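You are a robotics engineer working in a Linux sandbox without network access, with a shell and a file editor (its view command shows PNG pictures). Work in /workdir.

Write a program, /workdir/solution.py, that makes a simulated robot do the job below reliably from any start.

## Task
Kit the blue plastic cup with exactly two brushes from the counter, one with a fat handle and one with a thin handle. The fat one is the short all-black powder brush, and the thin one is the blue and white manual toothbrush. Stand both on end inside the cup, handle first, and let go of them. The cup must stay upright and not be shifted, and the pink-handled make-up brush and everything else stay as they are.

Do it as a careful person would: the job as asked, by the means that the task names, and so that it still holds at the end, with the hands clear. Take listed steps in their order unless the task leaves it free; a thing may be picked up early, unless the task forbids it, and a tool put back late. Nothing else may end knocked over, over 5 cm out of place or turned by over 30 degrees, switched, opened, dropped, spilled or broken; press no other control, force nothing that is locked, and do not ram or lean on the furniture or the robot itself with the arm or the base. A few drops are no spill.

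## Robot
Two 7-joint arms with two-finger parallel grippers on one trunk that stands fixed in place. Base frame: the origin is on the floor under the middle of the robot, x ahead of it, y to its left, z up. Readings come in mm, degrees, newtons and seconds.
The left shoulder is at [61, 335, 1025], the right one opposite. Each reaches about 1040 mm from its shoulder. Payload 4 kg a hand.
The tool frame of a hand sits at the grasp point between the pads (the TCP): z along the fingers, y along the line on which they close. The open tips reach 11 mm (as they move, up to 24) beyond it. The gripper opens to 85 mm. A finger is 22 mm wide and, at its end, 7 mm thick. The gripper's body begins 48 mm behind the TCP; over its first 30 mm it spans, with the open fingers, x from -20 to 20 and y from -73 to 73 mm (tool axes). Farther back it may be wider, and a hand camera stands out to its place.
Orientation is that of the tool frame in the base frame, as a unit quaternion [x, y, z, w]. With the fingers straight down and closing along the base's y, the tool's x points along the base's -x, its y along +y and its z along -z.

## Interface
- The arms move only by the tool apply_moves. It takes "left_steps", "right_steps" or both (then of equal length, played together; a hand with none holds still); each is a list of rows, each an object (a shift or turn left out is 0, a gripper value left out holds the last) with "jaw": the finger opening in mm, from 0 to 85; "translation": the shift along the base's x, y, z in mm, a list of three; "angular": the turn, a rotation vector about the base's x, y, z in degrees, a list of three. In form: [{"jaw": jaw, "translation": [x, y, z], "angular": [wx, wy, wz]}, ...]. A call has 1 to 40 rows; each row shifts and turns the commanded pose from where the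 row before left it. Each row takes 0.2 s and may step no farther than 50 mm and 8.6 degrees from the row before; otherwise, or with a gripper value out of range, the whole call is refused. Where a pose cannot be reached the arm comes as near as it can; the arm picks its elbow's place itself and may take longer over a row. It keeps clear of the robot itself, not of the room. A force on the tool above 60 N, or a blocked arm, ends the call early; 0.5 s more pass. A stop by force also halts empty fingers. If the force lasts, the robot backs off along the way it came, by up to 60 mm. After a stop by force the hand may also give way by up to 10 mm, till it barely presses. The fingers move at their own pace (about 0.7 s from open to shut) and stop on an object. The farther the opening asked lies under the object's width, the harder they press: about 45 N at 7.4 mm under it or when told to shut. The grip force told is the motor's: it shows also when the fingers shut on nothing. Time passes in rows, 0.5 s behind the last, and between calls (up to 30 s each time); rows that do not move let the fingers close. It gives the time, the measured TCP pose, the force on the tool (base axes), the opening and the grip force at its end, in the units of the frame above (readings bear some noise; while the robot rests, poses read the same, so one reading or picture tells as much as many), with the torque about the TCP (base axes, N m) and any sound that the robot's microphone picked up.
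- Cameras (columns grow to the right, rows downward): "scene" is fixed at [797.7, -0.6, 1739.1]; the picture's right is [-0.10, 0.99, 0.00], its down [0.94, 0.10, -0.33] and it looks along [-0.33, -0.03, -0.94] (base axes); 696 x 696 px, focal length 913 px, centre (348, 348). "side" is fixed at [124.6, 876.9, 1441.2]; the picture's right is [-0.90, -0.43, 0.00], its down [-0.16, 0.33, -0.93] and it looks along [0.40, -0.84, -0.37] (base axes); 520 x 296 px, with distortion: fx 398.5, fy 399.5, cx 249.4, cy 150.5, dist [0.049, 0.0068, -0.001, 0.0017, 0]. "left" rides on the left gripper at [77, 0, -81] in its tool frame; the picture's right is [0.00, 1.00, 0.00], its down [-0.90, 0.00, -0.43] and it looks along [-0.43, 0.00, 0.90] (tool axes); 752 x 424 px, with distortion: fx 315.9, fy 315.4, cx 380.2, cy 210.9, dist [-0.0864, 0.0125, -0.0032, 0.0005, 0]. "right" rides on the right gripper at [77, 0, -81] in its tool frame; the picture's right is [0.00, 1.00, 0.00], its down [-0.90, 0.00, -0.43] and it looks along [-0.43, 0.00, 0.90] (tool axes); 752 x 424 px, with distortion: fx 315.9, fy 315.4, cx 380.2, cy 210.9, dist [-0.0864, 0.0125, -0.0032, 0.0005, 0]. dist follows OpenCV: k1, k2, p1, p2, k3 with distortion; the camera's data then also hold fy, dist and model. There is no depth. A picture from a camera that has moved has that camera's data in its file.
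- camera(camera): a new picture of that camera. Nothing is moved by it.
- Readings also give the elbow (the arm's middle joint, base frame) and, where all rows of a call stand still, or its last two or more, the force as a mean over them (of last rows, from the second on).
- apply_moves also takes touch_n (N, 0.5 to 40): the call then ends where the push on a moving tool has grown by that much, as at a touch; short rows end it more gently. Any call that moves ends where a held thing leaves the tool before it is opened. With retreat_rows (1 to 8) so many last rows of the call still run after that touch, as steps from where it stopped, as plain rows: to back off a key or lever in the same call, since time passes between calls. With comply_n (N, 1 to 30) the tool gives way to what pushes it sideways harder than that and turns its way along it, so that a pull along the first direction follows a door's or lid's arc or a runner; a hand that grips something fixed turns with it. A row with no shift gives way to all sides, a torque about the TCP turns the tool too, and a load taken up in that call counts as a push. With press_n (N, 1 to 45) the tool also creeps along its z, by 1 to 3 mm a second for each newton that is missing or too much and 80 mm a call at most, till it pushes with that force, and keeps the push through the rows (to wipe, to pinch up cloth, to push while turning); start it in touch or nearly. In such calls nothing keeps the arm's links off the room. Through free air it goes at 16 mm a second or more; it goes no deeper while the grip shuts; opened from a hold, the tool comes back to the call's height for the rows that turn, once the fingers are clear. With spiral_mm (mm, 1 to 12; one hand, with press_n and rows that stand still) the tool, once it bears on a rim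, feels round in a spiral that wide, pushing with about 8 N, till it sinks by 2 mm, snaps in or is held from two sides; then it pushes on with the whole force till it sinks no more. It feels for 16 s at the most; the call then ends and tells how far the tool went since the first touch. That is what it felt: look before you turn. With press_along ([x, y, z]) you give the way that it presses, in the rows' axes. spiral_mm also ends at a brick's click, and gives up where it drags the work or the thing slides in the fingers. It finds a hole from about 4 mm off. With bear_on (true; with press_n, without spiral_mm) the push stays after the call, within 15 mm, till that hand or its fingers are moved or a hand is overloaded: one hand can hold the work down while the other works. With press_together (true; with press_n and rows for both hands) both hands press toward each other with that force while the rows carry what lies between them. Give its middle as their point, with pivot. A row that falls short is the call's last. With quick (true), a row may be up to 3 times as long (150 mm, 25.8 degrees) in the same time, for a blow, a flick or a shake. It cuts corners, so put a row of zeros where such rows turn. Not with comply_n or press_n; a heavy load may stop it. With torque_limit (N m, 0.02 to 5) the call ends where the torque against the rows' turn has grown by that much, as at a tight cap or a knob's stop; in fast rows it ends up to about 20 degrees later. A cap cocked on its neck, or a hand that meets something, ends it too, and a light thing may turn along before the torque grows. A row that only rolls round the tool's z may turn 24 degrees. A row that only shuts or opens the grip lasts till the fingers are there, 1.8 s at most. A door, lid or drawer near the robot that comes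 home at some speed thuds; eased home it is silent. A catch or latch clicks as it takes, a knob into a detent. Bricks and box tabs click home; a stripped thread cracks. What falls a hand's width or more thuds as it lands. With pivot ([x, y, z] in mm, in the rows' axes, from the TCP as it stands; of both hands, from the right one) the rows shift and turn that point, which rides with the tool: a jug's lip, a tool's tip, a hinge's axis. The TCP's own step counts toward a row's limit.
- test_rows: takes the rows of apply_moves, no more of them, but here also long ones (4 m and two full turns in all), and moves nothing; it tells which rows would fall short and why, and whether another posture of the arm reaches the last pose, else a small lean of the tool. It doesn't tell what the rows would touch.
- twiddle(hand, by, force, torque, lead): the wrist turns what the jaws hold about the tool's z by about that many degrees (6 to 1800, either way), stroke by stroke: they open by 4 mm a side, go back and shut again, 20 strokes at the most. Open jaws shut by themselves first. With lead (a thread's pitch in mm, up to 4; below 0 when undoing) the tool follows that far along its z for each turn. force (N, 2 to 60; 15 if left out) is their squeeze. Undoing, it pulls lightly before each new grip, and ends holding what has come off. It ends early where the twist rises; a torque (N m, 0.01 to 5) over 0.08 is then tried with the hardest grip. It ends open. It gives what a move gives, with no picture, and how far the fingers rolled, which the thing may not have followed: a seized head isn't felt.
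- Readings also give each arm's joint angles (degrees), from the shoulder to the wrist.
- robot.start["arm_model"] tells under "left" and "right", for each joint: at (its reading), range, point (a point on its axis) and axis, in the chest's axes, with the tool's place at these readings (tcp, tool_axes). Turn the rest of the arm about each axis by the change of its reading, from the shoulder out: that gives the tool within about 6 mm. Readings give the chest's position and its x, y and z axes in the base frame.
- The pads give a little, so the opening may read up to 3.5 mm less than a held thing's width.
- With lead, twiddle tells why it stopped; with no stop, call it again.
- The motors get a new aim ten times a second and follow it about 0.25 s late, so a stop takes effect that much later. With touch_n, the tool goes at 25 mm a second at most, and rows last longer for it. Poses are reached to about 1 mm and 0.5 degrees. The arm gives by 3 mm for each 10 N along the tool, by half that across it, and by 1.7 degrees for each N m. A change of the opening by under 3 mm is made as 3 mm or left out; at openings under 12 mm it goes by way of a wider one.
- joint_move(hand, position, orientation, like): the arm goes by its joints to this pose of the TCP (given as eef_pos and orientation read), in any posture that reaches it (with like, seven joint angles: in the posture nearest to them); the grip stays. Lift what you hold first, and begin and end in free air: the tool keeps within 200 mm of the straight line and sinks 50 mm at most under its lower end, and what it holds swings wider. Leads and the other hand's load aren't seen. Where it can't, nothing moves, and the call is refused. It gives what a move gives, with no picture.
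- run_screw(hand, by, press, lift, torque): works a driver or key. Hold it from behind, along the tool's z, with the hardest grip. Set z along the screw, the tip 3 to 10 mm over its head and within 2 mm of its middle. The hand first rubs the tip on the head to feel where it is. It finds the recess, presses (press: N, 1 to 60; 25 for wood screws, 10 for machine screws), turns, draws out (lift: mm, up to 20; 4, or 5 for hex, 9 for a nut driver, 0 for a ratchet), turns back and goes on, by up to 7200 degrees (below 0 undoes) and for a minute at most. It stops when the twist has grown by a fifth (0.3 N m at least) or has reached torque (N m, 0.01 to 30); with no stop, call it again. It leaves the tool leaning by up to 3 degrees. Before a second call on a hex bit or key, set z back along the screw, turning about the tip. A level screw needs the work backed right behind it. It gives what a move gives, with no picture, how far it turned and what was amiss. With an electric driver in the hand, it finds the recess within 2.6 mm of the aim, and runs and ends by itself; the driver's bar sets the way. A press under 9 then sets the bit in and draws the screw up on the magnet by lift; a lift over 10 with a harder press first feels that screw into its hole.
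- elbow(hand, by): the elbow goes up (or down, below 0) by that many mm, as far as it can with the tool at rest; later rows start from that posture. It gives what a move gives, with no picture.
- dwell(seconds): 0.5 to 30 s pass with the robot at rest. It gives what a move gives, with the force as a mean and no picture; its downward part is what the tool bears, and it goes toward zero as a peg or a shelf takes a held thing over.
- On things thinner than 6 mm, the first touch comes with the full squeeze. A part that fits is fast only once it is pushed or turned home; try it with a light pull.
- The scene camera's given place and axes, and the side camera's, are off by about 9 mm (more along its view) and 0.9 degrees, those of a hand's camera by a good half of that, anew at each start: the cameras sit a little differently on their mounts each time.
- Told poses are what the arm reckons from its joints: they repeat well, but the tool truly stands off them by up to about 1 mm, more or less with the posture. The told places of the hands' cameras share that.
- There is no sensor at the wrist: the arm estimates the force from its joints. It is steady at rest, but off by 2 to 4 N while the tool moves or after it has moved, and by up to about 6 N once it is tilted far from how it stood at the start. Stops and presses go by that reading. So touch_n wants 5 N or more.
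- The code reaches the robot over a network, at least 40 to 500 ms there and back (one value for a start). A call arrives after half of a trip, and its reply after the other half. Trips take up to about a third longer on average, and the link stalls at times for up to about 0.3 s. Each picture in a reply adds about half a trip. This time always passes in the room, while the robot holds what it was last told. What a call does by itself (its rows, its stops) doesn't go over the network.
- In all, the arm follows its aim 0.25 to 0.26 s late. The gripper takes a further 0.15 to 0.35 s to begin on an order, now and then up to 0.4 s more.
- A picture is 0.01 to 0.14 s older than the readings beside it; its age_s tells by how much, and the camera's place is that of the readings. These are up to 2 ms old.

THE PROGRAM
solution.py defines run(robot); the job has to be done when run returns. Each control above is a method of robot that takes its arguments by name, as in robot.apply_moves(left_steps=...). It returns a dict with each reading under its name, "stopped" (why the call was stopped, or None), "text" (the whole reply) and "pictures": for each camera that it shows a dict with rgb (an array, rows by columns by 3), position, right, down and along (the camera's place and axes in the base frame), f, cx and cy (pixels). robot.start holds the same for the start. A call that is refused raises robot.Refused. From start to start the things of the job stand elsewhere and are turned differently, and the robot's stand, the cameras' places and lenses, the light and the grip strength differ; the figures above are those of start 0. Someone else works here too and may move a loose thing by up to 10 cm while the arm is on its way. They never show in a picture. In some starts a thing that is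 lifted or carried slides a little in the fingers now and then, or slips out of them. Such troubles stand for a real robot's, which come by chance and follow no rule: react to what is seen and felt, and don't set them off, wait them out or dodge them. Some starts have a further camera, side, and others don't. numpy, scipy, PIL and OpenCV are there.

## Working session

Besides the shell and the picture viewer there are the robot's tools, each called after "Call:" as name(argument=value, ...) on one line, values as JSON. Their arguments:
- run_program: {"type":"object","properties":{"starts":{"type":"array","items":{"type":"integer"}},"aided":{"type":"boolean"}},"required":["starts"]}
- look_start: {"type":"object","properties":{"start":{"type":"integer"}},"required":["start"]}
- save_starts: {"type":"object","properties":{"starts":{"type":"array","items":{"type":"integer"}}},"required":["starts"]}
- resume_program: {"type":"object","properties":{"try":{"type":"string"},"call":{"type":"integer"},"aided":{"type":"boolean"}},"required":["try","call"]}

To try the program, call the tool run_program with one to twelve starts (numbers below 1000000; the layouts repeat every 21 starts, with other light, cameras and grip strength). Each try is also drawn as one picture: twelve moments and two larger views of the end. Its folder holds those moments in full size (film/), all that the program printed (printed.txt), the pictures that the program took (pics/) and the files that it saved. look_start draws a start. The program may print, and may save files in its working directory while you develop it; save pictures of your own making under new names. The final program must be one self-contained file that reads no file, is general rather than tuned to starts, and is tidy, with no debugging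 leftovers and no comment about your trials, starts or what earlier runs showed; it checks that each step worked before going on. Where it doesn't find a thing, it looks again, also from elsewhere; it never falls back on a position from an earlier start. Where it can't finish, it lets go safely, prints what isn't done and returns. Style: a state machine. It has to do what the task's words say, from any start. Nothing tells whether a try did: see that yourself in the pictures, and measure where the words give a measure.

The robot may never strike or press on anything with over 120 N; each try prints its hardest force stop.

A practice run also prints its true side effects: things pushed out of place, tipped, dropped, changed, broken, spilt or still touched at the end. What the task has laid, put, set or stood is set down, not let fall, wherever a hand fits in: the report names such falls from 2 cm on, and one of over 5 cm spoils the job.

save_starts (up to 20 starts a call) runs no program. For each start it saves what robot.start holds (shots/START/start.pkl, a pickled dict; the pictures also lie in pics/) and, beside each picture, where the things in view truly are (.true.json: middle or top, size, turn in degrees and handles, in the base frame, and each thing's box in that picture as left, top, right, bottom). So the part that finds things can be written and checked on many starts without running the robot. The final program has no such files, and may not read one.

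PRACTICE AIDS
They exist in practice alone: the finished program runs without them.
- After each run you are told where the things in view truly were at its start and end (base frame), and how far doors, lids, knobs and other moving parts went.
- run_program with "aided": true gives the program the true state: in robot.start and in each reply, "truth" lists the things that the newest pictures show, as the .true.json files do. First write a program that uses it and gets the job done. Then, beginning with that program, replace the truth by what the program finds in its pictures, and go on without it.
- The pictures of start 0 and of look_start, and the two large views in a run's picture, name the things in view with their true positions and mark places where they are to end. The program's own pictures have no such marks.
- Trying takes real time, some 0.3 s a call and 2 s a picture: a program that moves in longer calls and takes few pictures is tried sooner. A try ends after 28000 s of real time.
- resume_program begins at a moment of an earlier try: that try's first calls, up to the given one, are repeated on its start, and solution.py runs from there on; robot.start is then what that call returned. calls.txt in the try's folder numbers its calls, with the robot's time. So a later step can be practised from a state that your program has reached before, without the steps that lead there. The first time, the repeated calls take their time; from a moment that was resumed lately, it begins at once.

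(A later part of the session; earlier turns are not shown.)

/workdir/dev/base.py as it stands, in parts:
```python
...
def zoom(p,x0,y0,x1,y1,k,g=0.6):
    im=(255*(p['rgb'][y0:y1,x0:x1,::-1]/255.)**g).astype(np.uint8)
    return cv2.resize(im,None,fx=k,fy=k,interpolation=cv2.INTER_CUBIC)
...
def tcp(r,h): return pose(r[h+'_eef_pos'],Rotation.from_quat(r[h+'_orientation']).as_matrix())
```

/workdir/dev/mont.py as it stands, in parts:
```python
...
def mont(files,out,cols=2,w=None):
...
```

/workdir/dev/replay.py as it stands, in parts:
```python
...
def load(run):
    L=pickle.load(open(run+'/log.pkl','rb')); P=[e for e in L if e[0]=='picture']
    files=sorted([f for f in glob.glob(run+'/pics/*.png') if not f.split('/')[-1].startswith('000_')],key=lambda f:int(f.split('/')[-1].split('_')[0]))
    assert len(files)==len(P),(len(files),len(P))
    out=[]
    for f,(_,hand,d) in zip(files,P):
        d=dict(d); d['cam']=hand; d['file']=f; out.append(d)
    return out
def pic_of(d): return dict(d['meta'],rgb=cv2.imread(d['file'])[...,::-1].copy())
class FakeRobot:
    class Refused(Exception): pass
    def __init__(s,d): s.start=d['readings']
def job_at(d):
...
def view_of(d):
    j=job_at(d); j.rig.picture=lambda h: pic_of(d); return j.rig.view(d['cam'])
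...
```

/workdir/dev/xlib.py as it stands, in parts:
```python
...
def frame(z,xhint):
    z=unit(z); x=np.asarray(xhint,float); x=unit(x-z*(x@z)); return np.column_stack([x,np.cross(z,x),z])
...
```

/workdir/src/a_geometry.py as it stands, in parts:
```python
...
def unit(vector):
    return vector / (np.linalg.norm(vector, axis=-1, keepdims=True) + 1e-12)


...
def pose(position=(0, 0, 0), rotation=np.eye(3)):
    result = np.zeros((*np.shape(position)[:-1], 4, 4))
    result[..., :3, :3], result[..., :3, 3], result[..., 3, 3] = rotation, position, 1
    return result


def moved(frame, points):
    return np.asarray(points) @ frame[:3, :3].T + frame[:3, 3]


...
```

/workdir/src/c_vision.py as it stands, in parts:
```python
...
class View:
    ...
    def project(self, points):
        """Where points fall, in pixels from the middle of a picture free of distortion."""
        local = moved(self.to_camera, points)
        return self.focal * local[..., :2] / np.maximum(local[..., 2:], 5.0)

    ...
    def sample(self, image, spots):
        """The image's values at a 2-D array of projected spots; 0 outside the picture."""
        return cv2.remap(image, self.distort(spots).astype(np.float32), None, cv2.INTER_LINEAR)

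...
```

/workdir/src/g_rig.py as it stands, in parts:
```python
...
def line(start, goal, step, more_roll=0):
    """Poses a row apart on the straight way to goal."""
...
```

```bash
cd /workdir; cat runs/010_start13/dev.txt | cut -c1-220; cat > dev/t10.py <<'E'
exec(open('/workdir/dev/replay.py').read())
D=load('runs/010_start13'); ims=[]
for i,d in enumerate(D): print(i,d['cam'],d['state'],d['brush'],d['file'].split('/')[-1])
ims=[D[i]['file'] for i in (21,22,23,24)]
mont(ims,'view/m.png',2)
E
python3 dev/t10.py | head -70
```

```text
SURVEY None t=0.0 pic#0
     cup 0.0 [ 773.7 -205.8  858.6] share 0.95 n 160 err [-0.3 -0.8 -1.4]
     lying True [ 660.3 -121.   870.8] -179.5 err [-3.7 -1.  -1.2] tilt 86.4 true 86 [0.86, 0.35, 0.27, 0.35, 0.2, 0.22, 0.31, 0.28]
PLAN powder brush t=19.2 pic#6
     ('right', False, 87, 40, 0) room 34.2
APPROACH powder brush t=31.8 pic#6
     cup 0.1 [ 773.6 -205.7  858.7] share 0.96 n 64 err [-0.4 -0.7 -1.3]
     lying True [ 659.3 -120.9  870.7] -179.7 err [-4.7 -0.9 -1.3] tilt 86.4 true 86 [0.96, 0.56, 0.36, 0.27, 0.31, 0.3, 0.39, 0.25]
     cup 1.5 [ 772.9 -204.4  858.8] share 0.74 n 87 err [-1.1  0.6 -1.2]
     lying True [ 660.8 -120.4  870.7] -179.6 err [-3.2 -0.4 -1.3] tilt 86.4 true 86 [0.86, 0.37, 0.21, 0.28, 0.21, 0.28, 0.95, 0.28]
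TAKE powder brush t=38.5 pic#8
     stopped: stopped in row 11 (right hand): the force on the tool changed by as much as was asked; the commanded pose now lies on the row's line, as far along as the tool got t 43.7
     touch_down 859.9620312929844 [ 0.  -0.5 -0.7] counter 858.6
     lies_at True [ 0.7 -0.1  0.7] 0.87 132
     gap 18.3 tcp [ 641.1 -120.1  940.3] F [-0.4, 1.0, -0.4] off 
CARRY powder brush t=48.0 pic#9
     way 4.2 az 28 [-7.5 -3.3  4.  11.9  2.5 13.9] q [-22.4, 46.0, -60.8, 68.2, 44.5, 47.7, 174.9]
AIM powder brush t=60.8 pic#9
     cup 1.4 [ 773.9 -203.8  859.7] share 0.76 n 115 err [-0.1  1.2 -0.3]
     held 2.4 [-0.5 -0.3  0.3 -1.6 -0.7  0.4  0.6] share 0.79 n 78 err [0.4 1.  1. ] tilt 3.0 true 3
     way 3.9 az 28 [-7.5 -3.3  4.  11.9  2.5 13.9] q [-22.6, 46.7, -62.6, 67.3, 46.4, 49.6, 175.6]
LOWER powder brush t=62.8 pic#11
     held 2.6 [ 0.3 -0.2 -0.3  1.8 -1.1 -0.   0.7] share 0.93 n 66 err [1.2 1.8 2.3] tilt 6.7 true 7
     gap 18.3 tcp [ 771.9 -204.8  955.8] F [-0.2, 1.0, 0.4] off [-0.1 -0.1  0.8]
RELEASE powder brush t=69.1 pic#13
VERIFY powder brush t=73.8 pic#13
     cup 1.7 [ 772.7 -205.1  860.1] share 0.75 n 184 err [-1.3 -0.1  0.1]
     standing powder brush True [ 5.6 -1.6 17.4 12.7  0.8] share 0.66 n 74 err [3.1 1.7 1.7] tilt 11.0 true 16
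SURVEY powder brush t=86.6 pic#16
     cup 1.1 [ 773.8 -205.   859.8] share 0.91 n 126 err [-0.2 -0.  -0.2]
     lying True [698.6  93.6 866.4] 90.2 err [1.6 0.6 0.4] tilt 90.0 true 89 [0.89, 0.48, 0.75, 0.67, 0.32, 0.48, 0.11, 0.12]
PLAN toothbrush t=92.8 pic#18
     ('left', False, 128, 48, 0) room 72.5
APPROACH toothbrush t=100.0 pic#18
     cup 1.1 [ 774.8 -205.2  859.9] share 1.00 n 41 err [ 0.8 -0.2 -0.1]
     lying True [700.2  92.6 866.5] 90.2 err [ 3.2 -0.4  0.5] tilt 90.0 true 89 [0.29, 0.28, 0.91, 0.51, 0.2, 0.18, 0.2, 0.21]
     cup None [ 774.8 -205.2  859.9]  
     lying True [700.   93.4 866.5] 89.9 err [3.  0.4 0.5] tilt 90.0 true 89 [0.82, 0.43]
TAKE toothbrush t=108.3 pic#20
     stopped: stopped in row 11 (left hand): the force on the tool changed by as much as was asked; the commanded pose now lies on the row's line, as far along as the tool got t 113.6
     touch_down 859.5594747564954 [ 0.5  0.6 -1.7] counter 860.0
     lies_at True [ 0.2 -0.1  0.5] 0.65 123
     gap 6.0 tcp [700.2 137.6 941.1] F [-0.6, 0.4, -1.9] off 
CARRY toothbrush t=117.7 pic#21
     way 0.4 az -55 [-11.8  -7.5   2.    4.1  -5.8   5.7] q [44.5, 50.1, 37.1, 36.0, -53.2, 55.0, -139.2]
AIM toothbrush t=130.7 pic#21
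     cup 1.4 [ 773.5 -205.3  859.3] share 0.96 n 75 err [-0.5 -0.3 -0.7]
     held 3.5 [ 0.2  2.  -0.3  0.8 -0.6 -0.   0.7] share 0.62 n 127 err [-3.7 -1.5  0.2] tilt 5.4 true 174
     standing powder brush True [ 4.2  0.6 18.6 12.2  0.2] share 0.59 n 27 err [4.2 1.9 0.3] tilt 10.9 true 16
     way 0.4 az -55 [-11.8  -7.5   2.    4.1  -5.8   5.7] q [45.1, 48.8, 36.1, 40.0, -54.2, 51.9, -136.4]
LOWER toothbrush t=133.1 pic#23
     held 16.9 [ 0.   9.5 -0.1  4.9 -2.  -0.1  2.7] share 0.68 n 92 err [-5.2 -1.   4.9] tilt 12.7 true 173
     gap 6.0 tcp [ 729.7 -203.1 1138.6] F [0.6, 1.8, -2.4] off [-13.4  -5.5 143. ]
AIM toothbrush t=141.2 pic#25
     cup 0.1 [ 773.6 -205.2  859.2] share 0.95 n 74 err [-0.4 -0.2 -0.8]
     held 17.1 [-0.1 -9.1  0.2 -5.1  1.9 -0.1 -1.5] share 0.58 n 119 err [-2.9 -1.4 -0.8] tilt 5.9 true 173
     standing powder brush True [ 4.6  2.2 18.7 12.6  0.2] share 0.60 n 27 err [4.5 2.8 0.4] tilt 10.4 true 16
     way 0.4 az -55 [-11.8  -7.5   2.    4.1  -5.8   5.7] q [45.6, 47.9, 35.8, 42.4, -54.9, 50.0, -134.7]
LOWER toothbrush t=143.5 pic#27
     held 9.7 [-0.1  3.7  0.1 -3.   0.9  0.2 -0.8] share 0.72 n 82 err [-5.8  1.5 -3.7] tilt 8.0 true 173
     gap 6.0 tcp [ 729.  -202.2 1140.5] F [-0.1, 1.2, -1.8] off [-13.7  -5.3 144.2]
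AIM toothbrush t=151.8 pic#29
     cup 0.6 [ 773.2 -205.6  859.3] share 0.97 n 75 err [-0.8 -0.6 -0.7]
     held 13.6 [-0.2 -5.   0.2  7.8 -0.7 -0.3 -0.3] share 0.63 n 128 err [-3.9 -1.7  4.7] tilt 6.8 true 173
     standing powder brush True [ 4.1  2.1 18.6 13.3  0.1] share 0.59 n 26 err [3.8 2.8 0.2] tilt 10.8 true 16
     way 0.8 az -55 [-11.8  -7.5   2.    4.1  -5.8   5.7] q [45.3, 49.3, 37.0, 39.9, -54.7, 52.3, -137.0]
AIM toothbrush t=154.1 pic#31
     cup 0.7 [ 773.7 -205.2  859.3] share 0.95 n 76 err [-0.3 -0.2 -0.7]
     held 6.1 [ 0.2  0.9 -0.2 -5.4  0.  -0.   0.7] share 0.61 n 123 err [-3.8 -2.  -1.4] tilt 5.4 true 174
     standing powder brush True [ 3.1  1.4 17.5 12.9 -0.1] share 0.60 n 28 err [3.3 2.7 0. ] tilt 10.9 true 16
     way 1.2 az -55 [-11.8  -7.5   2.    4.1  -5.8   5.7] q [45.2, 48.7, 36.6, 40.3, -54.8, 52.0, -135.9]
AIM toothbrush t=156.3 pic#33
     cup 0.2 [ 773.5 -205.3  859.2] share 0.94 n 73 err [-0.5 -0.3 -0.8]
     held 6.7 [-0.2 -1.   0.2  5.8 -0.2  0.4 -0.7] share 0.60 n 122 err [-4.2 -1.3  4.7] tilt 6.5 true 173
     standing powder brush True [-4.9 -0.6 19.5 12.4  0.8] share 0.68 n 30 err [ 1.4  1.6 -0.5] tilt 16.2 true 16
     way 2.5 az -55 [14.1 -6.   2.   1.3 -5.7  6.6] q [44.7, 49.1, 33.9, 43.4, -57.9, 46.8, -131.7]
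AIM toothbrush t=159.2 pic#35
     cup 1.7 [ 772.3 -206.4  859.4] share 0.87 n 62 err [-1.7 -1.4 -0.6]
     held 5.7 [-0.2 -0.6  0.2 -5.1  0.5 -0.3  0.2] share 0.64 n 129 err [-3.5 -1.7 -0.8] tilt 8.3 true 172
     standing powder brush True [-1.5  1.  21.8 14.3  0.6] share 0.75 n 33 err [ 2.8  2.2 -0.4] tilt 15.7 true 16
     way 2.5 az -55 [14.1 -6.   2.   1.3 -5.7  6.6] q [45.2, 49.2, 35.1, 41.9, -56.7, 48.0, -134.3]
AIM toothbrush t=161.4 pic#37
     cup 0.2 [ 772.1 -206.3  859.4] share 0.94 n 61 err [-1.9 -1.3 -0.6]
     held 5.2 [ 0.1  0.1 -0.1  4.8 -0.3  0.1 -0.4] share 0.65 n 137 err [-3.6 -1.8  3.9] tilt 7.9 true 172
     standing powder brush True [ 0.1  1.  21.4 14.3  0.3] share 0.77 n 27 err [ 3.   2.3 -0.3] tilt 14.7 true 16
     way 2.5 az -55 [14.1 -6.   2.   1.3 -5.7  6.6] q [44.9, 49.3, 34.7, 42.2, -57.2, 47.9, -133.9]
AIM toothbrush t=163.6 pic#39
     cup 0.1 [ 772.3 -206.3  859.4] share 0.85 n 60 err [-1.7 -1.3 -0.6]
     held 0.9 [-0.  -0.4 -0.  -0.4  0.1 -0.2 -0. ] share 0.61 n 127 err [-3.9 -1.4  3.9] tilt 7.8 true 172
     standing powder brush True [ 0.3  1.2 21.5 14.2  0.2] share 0.80 n 35 err [ 3.2  2.3 -0.4] tilt 14.5 true 16
     way 2.5 az -55 [14.1 -6.   2.   1.3 -5.7  6.6] q [45.2, 49.6, 35.2, 41.5, -56.5, 48.3, -134.5]
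LOWER toothbrush t=165.8 pic#41
     held 13.2 [ 0.3  8.8 -0.5  0.1 -2.6  0.5  3.9] share 0.71 n 110 err [-3.4 -2.1  3.7] tilt 8.6 true 174
     gap 6.0 tcp [ 737.6 -212.5 1132.4] F [-0.6, 0.7, -2.3] off [-17.7   1.4 140.8]
AIM toothbrush t=173.7 pic#43
     cup 0.1 [ 772.2 -206.2  859.4] share 0.85 n 62 err [-1.8 -1.2 -0.6]
     held 13.1 [-0.2 -8.3  0.2 -2.8  3.  -0.2 -3.1] share 0.64 n 136 err [-3.1 -2.1  1.3] tilt 7.4 true 172
     standing powder brush True [-1.1 -2.4 21.7 13.9  1.1] share 0.72 n 34 err [ 2.9  0.9 -0.1] tilt 16.5 true 16
     way 1.8 az -55 [-14.5  -7.6   2.    3.9  -3.5   6.4] q [43.3, 49.3, 36.2, 38.9, -55.8, 54.3, -137.0]
AIM toothbrush t=176.4 pic#45
     cup 1.9 [ 773.8 -205.1  859.3] share 0.96 n 78 err [-0.2 -0.1 -0.7]
     held 6.2 [-0.1 -2.7  0.1 -3.6  0.8  0.2 -0.4] share 0.61 n 120 err [-2.3 -2.2 -2.3] tilt 6.2 true 175
     standing powder brush True [-3.1 -2.8 16.1 12.2  0.6] share 0.63 n 31 err [ 0.2  0.9 -0.1] tilt 14.3 true 16
     way 2.9 az -55 [-17.   -3.4   2.    3.   -4.2   5.5] q [42.4, 50.7, 37.7, 33.2, -53.9, 59.1, -141.6]
AIM toothbrush t=179.0 pic#47
     cup 0.5 [ 773.4 -205.4  859.2] share 0.98 n 80 err [-0.6 -0.4 -0.8]
     held 13.2 [-0.3 -6.9  0.2  0.9  1.3 -0.3 -1.1] share 0.62 n 118 err [-1.4 -5.1 -2.7] tilt 10.3 true 176
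     standing powder brush True [-5.1 -0.8 17.4 12.   1.3] share 0.68 n 39 err [-0.1  1.1  0.3] tilt 15.3 true 16
     way 4.3 az -55 [ 12.1 -11.3   6.   -2.7  -2.   15.4] q [41.9, 43.0, 28.4, 56.0, -64.5, 43.1, -121.1]
AIM toothbrush t=182.0 pic#49
     cup 0.5 [ 773.9 -205.4  859.2] share 0.97 n 75 err [-0.1 -0.4 -0.8]
     held 18.6 [-0.   9.8  0.   2.1 -1.9  0.1  1.8] share 0.56 n 112 err [-3.3 -1.3  0.1] tilt 8.6 true 171
     standing powder brush True [-2.8  0.5 16.6 12.4  0.7] share 0.61 n 30 err [0.8 1.9 0.1] tilt 13.4 true 16
     way 4.2 az -55 [ 12.1 -11.3   6.   -2.7  -2.   15.4] q [36.0, 40.2, 14.8, 68.7, -84.2, 31.2, -92.5]
AIM toothbrush t=184.7 pic#51
     cup 2.2 [ 772.1 -206.6  859.6] share 0.96 n 53 err [-1.9 -1.6 -0.4]
     held 5.0 [-0.1  0.2  0.1  4.6 -0.6 -0.   0.1] share 0.58 n 120 err [-3.4 -0.8  4.4] tilt 17.9 true 162
     standing powder brush False [ 1.6  2.  18.9 13.4  0.8] share 0.55 n 24 err [2.  1.9 0.9] tilt 12.3 true 16
     way 2.5 az -55 [ -0.2 -16.4   2.    1.5  -0.4   4. ] q [40.6, 51.4, 34.6, 35.2, -58.2, 55.8, -138.9]
AIM toothbrush t=187.9 pic#53
     cup 1.8 [ 773.4 -205.4  859.3] share 0.97 n 74 err [-0.6 -0.4 -0.7]
     held 5.6 [ 0.  -0.3 -0.2 -5.1  0.6 -0.1  0. ] share 0.65 n 130 err [-2.7 -1.6 -1. ] tilt 3.0 true 177
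     standing powder brush True [-3.   0.  18.  12.1  1.2] share 0.65 n 33 err [1.1 1.5 0.5] tilt 14.3 true 16
     way 3.0 az -55 [ -0.2 -16.4   2.    1.5  -0.4   4. ] q [40.1, 52.0, 35.2, 32.4, -57.6, 57.6, -141.6]
AIM toothbrush t=190.2 pic#55
     way 3.0 az -55 [ -0.2 -16.4   2.    1.5  -0.4   4. ] q [40.1, 52.0, 35.2, 32.4, -57.6, 57.6, -141.6]
RECOVER toothbrush t=190.2 pic#55
LAY_DOWN toothbrush t=191.2 pic#55
     stopped: stopped in row 11 (left hand): the force on the tool changed by as much as was asked; the commanded pose now lies on the row's line, as far along as the tool got t 205.9
     touch_down 860.2609064276216 [-0.1  0.5 -0.7] counter 859.6
SURVEY toothbrush t=210.0 pic#55
FINISH toothbrush t=210.0 pic#55
real 284 cpu 40
0 left SURVEY powder brush 005_left.png
1 left SURVEY powder brush 007_left.png
2 right SURVEY powder brush 012_right.png
3 right SURVEY powder brush 014_right.png
4 left SURVEY powder brush 015_left.png
5 right SURVEY powder brush 016_right.png
6 right APPROACH powder brush 024_right.png
7 right APPROACH powder brush 027_right.png
8 right TAKE powder brush 032_right.png
9 left AIM powder brush 041_left.png
10 right AIM powder brush 042_right.png
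11 left LOWER powder brush 047_left.png
12 right LOWER powder brush 048_right.png
13 left VERIFY powder brush 056_left.png
14 right VERIFY powder brush 057_right.png
15 right VERIFY powder brush 064_right.png
16 left SURVEY toothbrush 070_left.png
17 right SURVEY toothbrush 071_right.png
18 left APPROACH toothbrush 078_left.png
19 left APPROACH toothbrush 082_left.png
20 left TAKE toothbrush 087_left.png
21 left AIM toothbrush 095_left.png
22 right AIM toothbrush 096_right.png
23 left LOWER toothbrush 101_left.png
24 right LOWER toothbrush 102_right.png
25 left AIM toothbrush 104_left.png
26 right AIM toothbrush 105_right.png
27 left LOWER toothbrush 110_left.png
28 right LOWER toothbrush 111_right.png
29 left AIM toothbrush 113_left.png
30 right AIM toothbrush 114_right.png
31 left AIM toothbrush 117_left.png
32 right AIM toothbrush 118_right.png
33 left AIM toothbrush 122_left.png
34 right AIM toothbrush 123_right.png
35 left AIM toothbrush 126_left.png
36 right AIM toothbrush 127_right.png
37 left AIM toothbrush 130_left.png
38 right AIM toothbrush 131_right.png
39 left AIM toothbrush 135_left.png
40 right AIM toothbrush 136_right.png
41 left LOWER toothbrush 140_left.png
42 right LOWER toothbrush 141_right.png
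43 left AIM toothbrush 144_left.png
44 right AIM toothbrush 145_right.png
45 left AIM toothbrush 148_left.png
46 right AIM toothbrush 149_right.png
47 left AIM toothbrush 152_left.png
48 right AIM toothbrush 153_right.png
49 left AIM toothbrush 156_left.png
50 right AIM toothbrush 157_right.png
51 left AIM toothbrush 161_left.png
52 right AIM toothbrush 162_right.png
53 left AIM toothbrush 165_left.png
54 right AIM toothbrush 166_right.png
```

View /workdir/view/m.png

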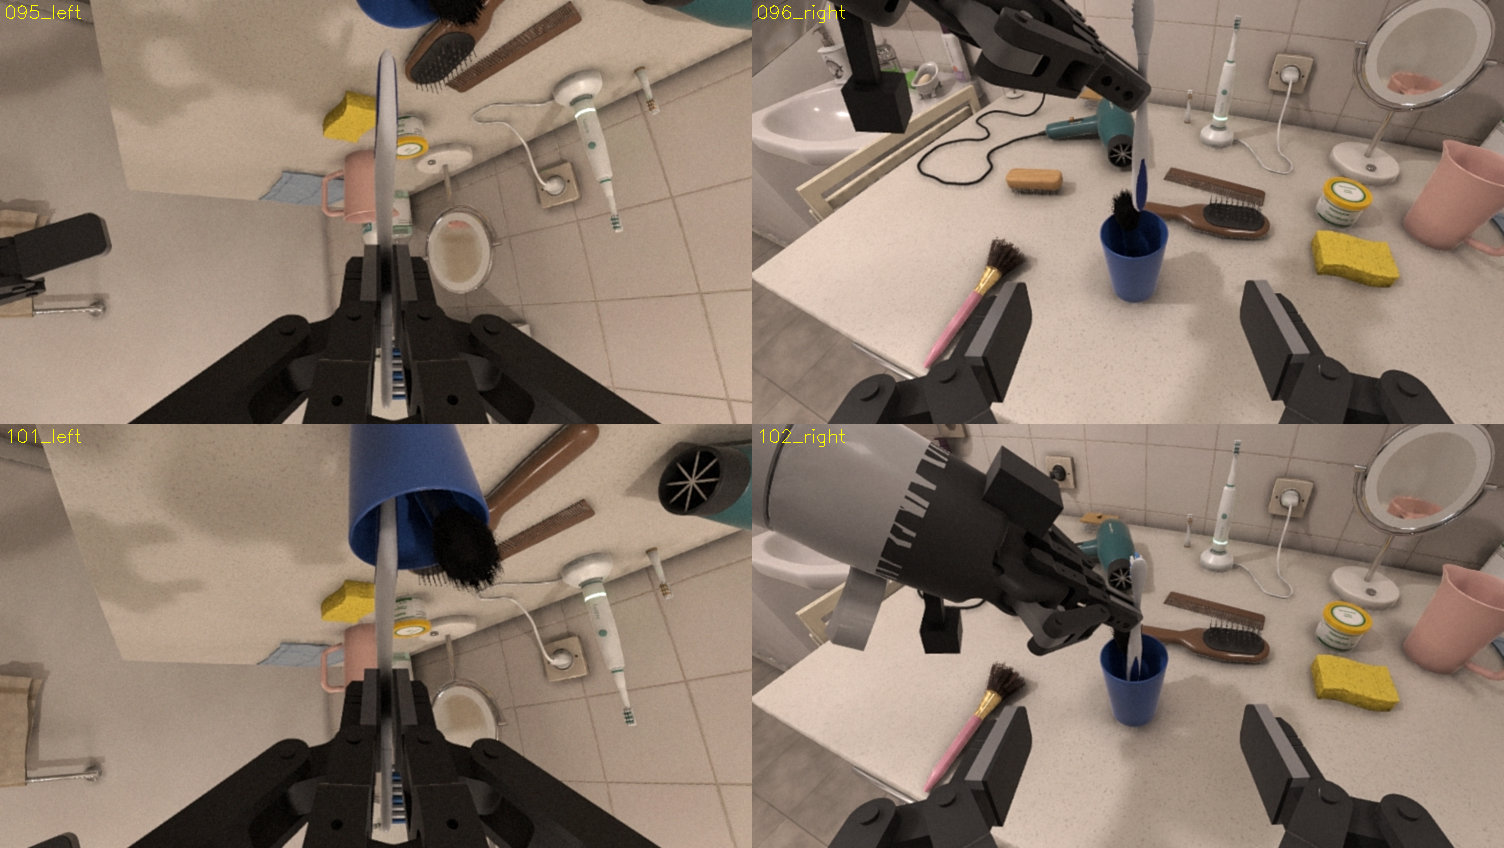

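```bash
cd /workdir; cat > dev/t10.py <<'E'
exec(open('/workdir/dev/replay.py').read())
D=load('runs/010_start13'); ims=[]
for i in (22,24,21,50,20):
    d=D[i]; v=view_of(d); p=pic_of(d)
    if i==22: im=zoom(p,340,0,440,240,4,0.8)
    if i==24: im=zoom(p,335,100,435,340,4,0.8)
    if i==21: im=cv2.resize(zoom(p,300,0,477,424,3,0.8),(400,960))
    if i==50: im=zoom(p,340,0,440,240,4,0.8)
    if i==20: im=cv2.resize(zoom(p,300,0,477,424,3,0.8),(400,960))
    ims.append(im)
mont(ims,'view/m.png',5)
E
python3 dev/t10.py
```

```text
(no output)
```

View /workdir/view/m.png

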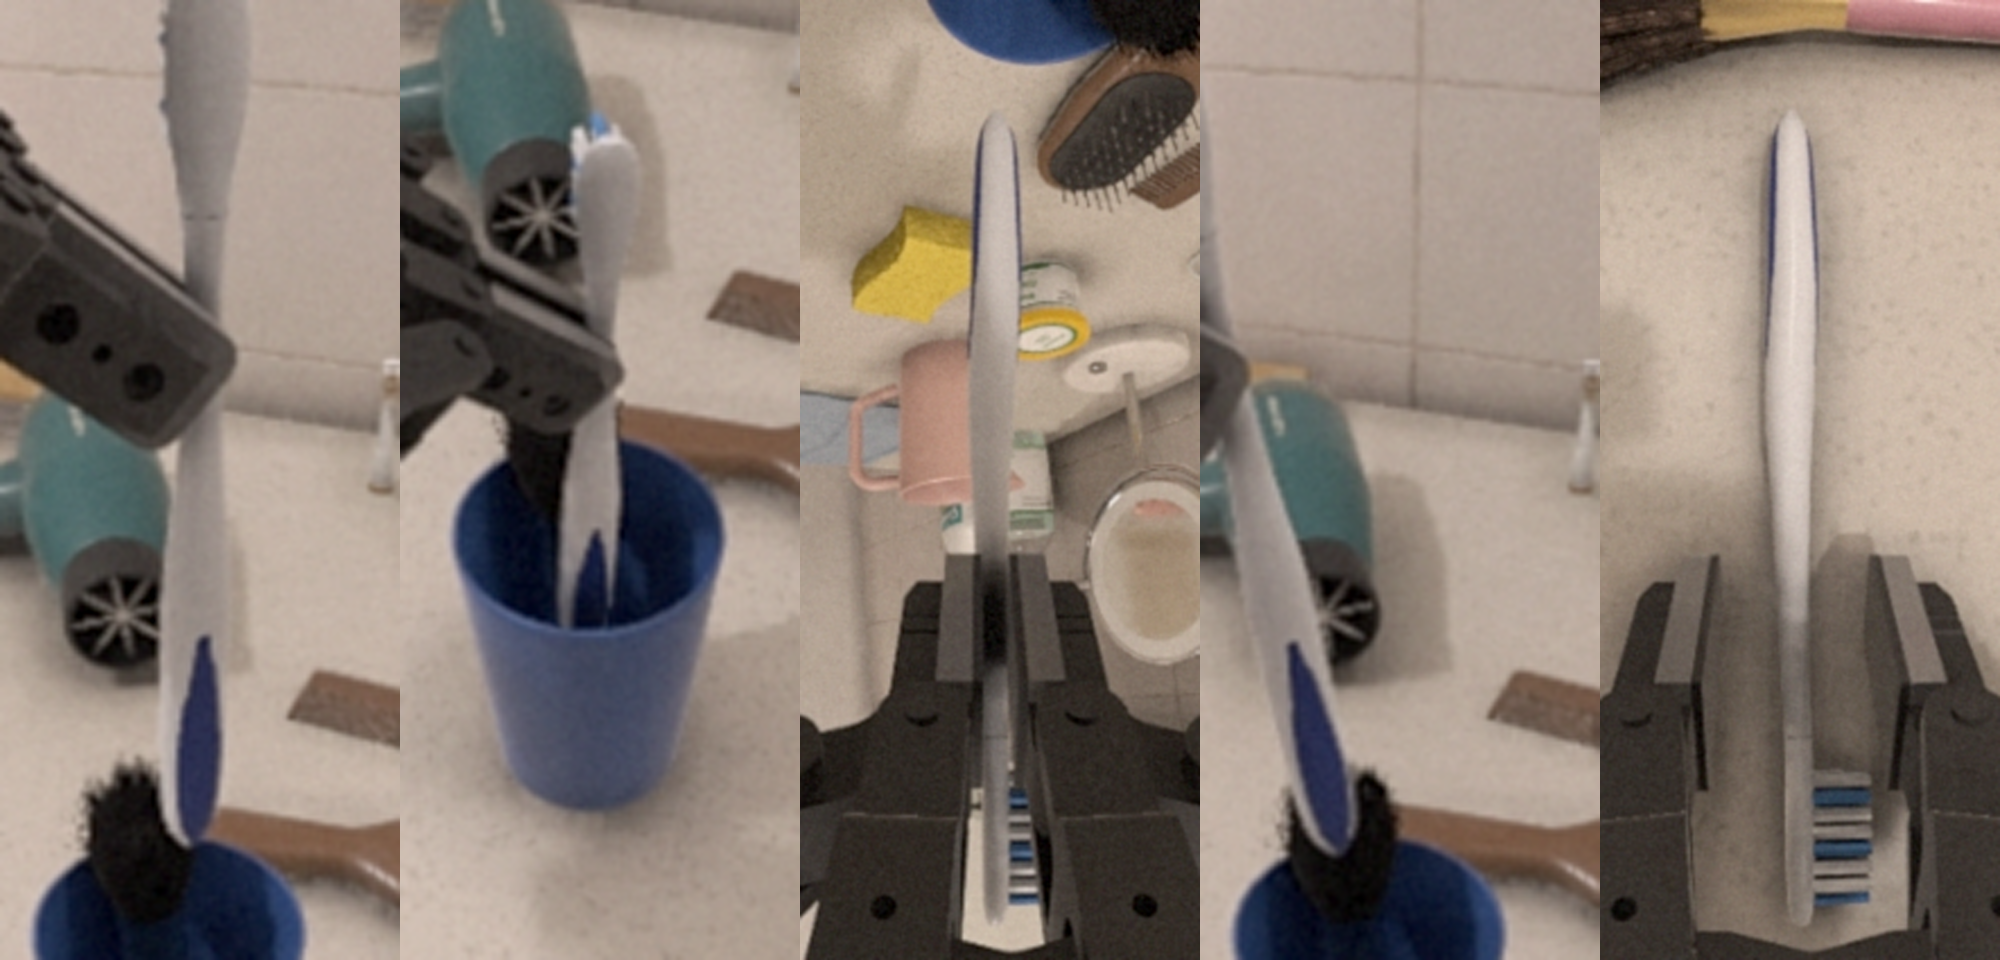

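```bash
cd /workdir; cat > dev/t11.py <<'E'
exec(open('/workdir/dev/replay.py').read())
D=load('runs/010_start13'); ims=[]
held=D[21]['held']
z=held[:3,2]; y=np.array([0,1.,0]); y=unit(y-z*(y@z)); x=np.cross(y,z); H=pose(held[:3,3],np.column_stack([x,y,z]))
print(H)
K=8
for i,ax in ((22,0),(50,0),(52,0),(24,0),(21,1),(20,1),(53,1)):
    d=D[i]; v=view_of(d); p=pic_of(d)
    F=tcp(d['readings'],'left')@H
    s,t=np.meshgrid(np.arange(-10,185,1/K),np.arange(-16,16,1/K))
    P=np.zeros((*s.shape,3)); P[...,2]=s; P[...,ax]=t
    im=v.sample((255*(p['rgb'][...,::-1]/255.)**0.8).astype(np.uint8),v.project(moved(F,P)))
    print(i, unit(moved(np.linalg.inv(F),v.frame[:3,3])-[0,0,60]))
    for k in range(0,181,10):
        u=int((k+10)*K); cv2.line(im,(u,0),(u,14),(0,255,255),1); cv2.putText(im,str(k),(u+2,22),0,0.4,(0,255,255),1)
        for tt in (-10,-5,0,5,10): cv2.circle(im,(u,int((tt+16)*K)),2 if tt else 3,(0,0,255),-1)
    ims.append(im)
mont(ims,'view/m.png',1)
E
python3 dev/t11.py
```

```text
[[ -0.67  -0.    -0.74  84.33]
 [  0.     1.    -0.    -0.  ]
 [  0.74  -0.    -0.67 102.75]
 [  0.     0.     0.     1.  ]]
22 [-0.21 -0.73  0.65]
50 [-0.07 -0.8   0.6 ]
52 [ 0.01 -0.79  0.61]
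24 [-0.17 -0.57  0.8 ]
21 [-0.89 -0.02  0.46]
20 [-0.89 -0.03  0.46]
53 [-0.89 -0.03  0.46]
```

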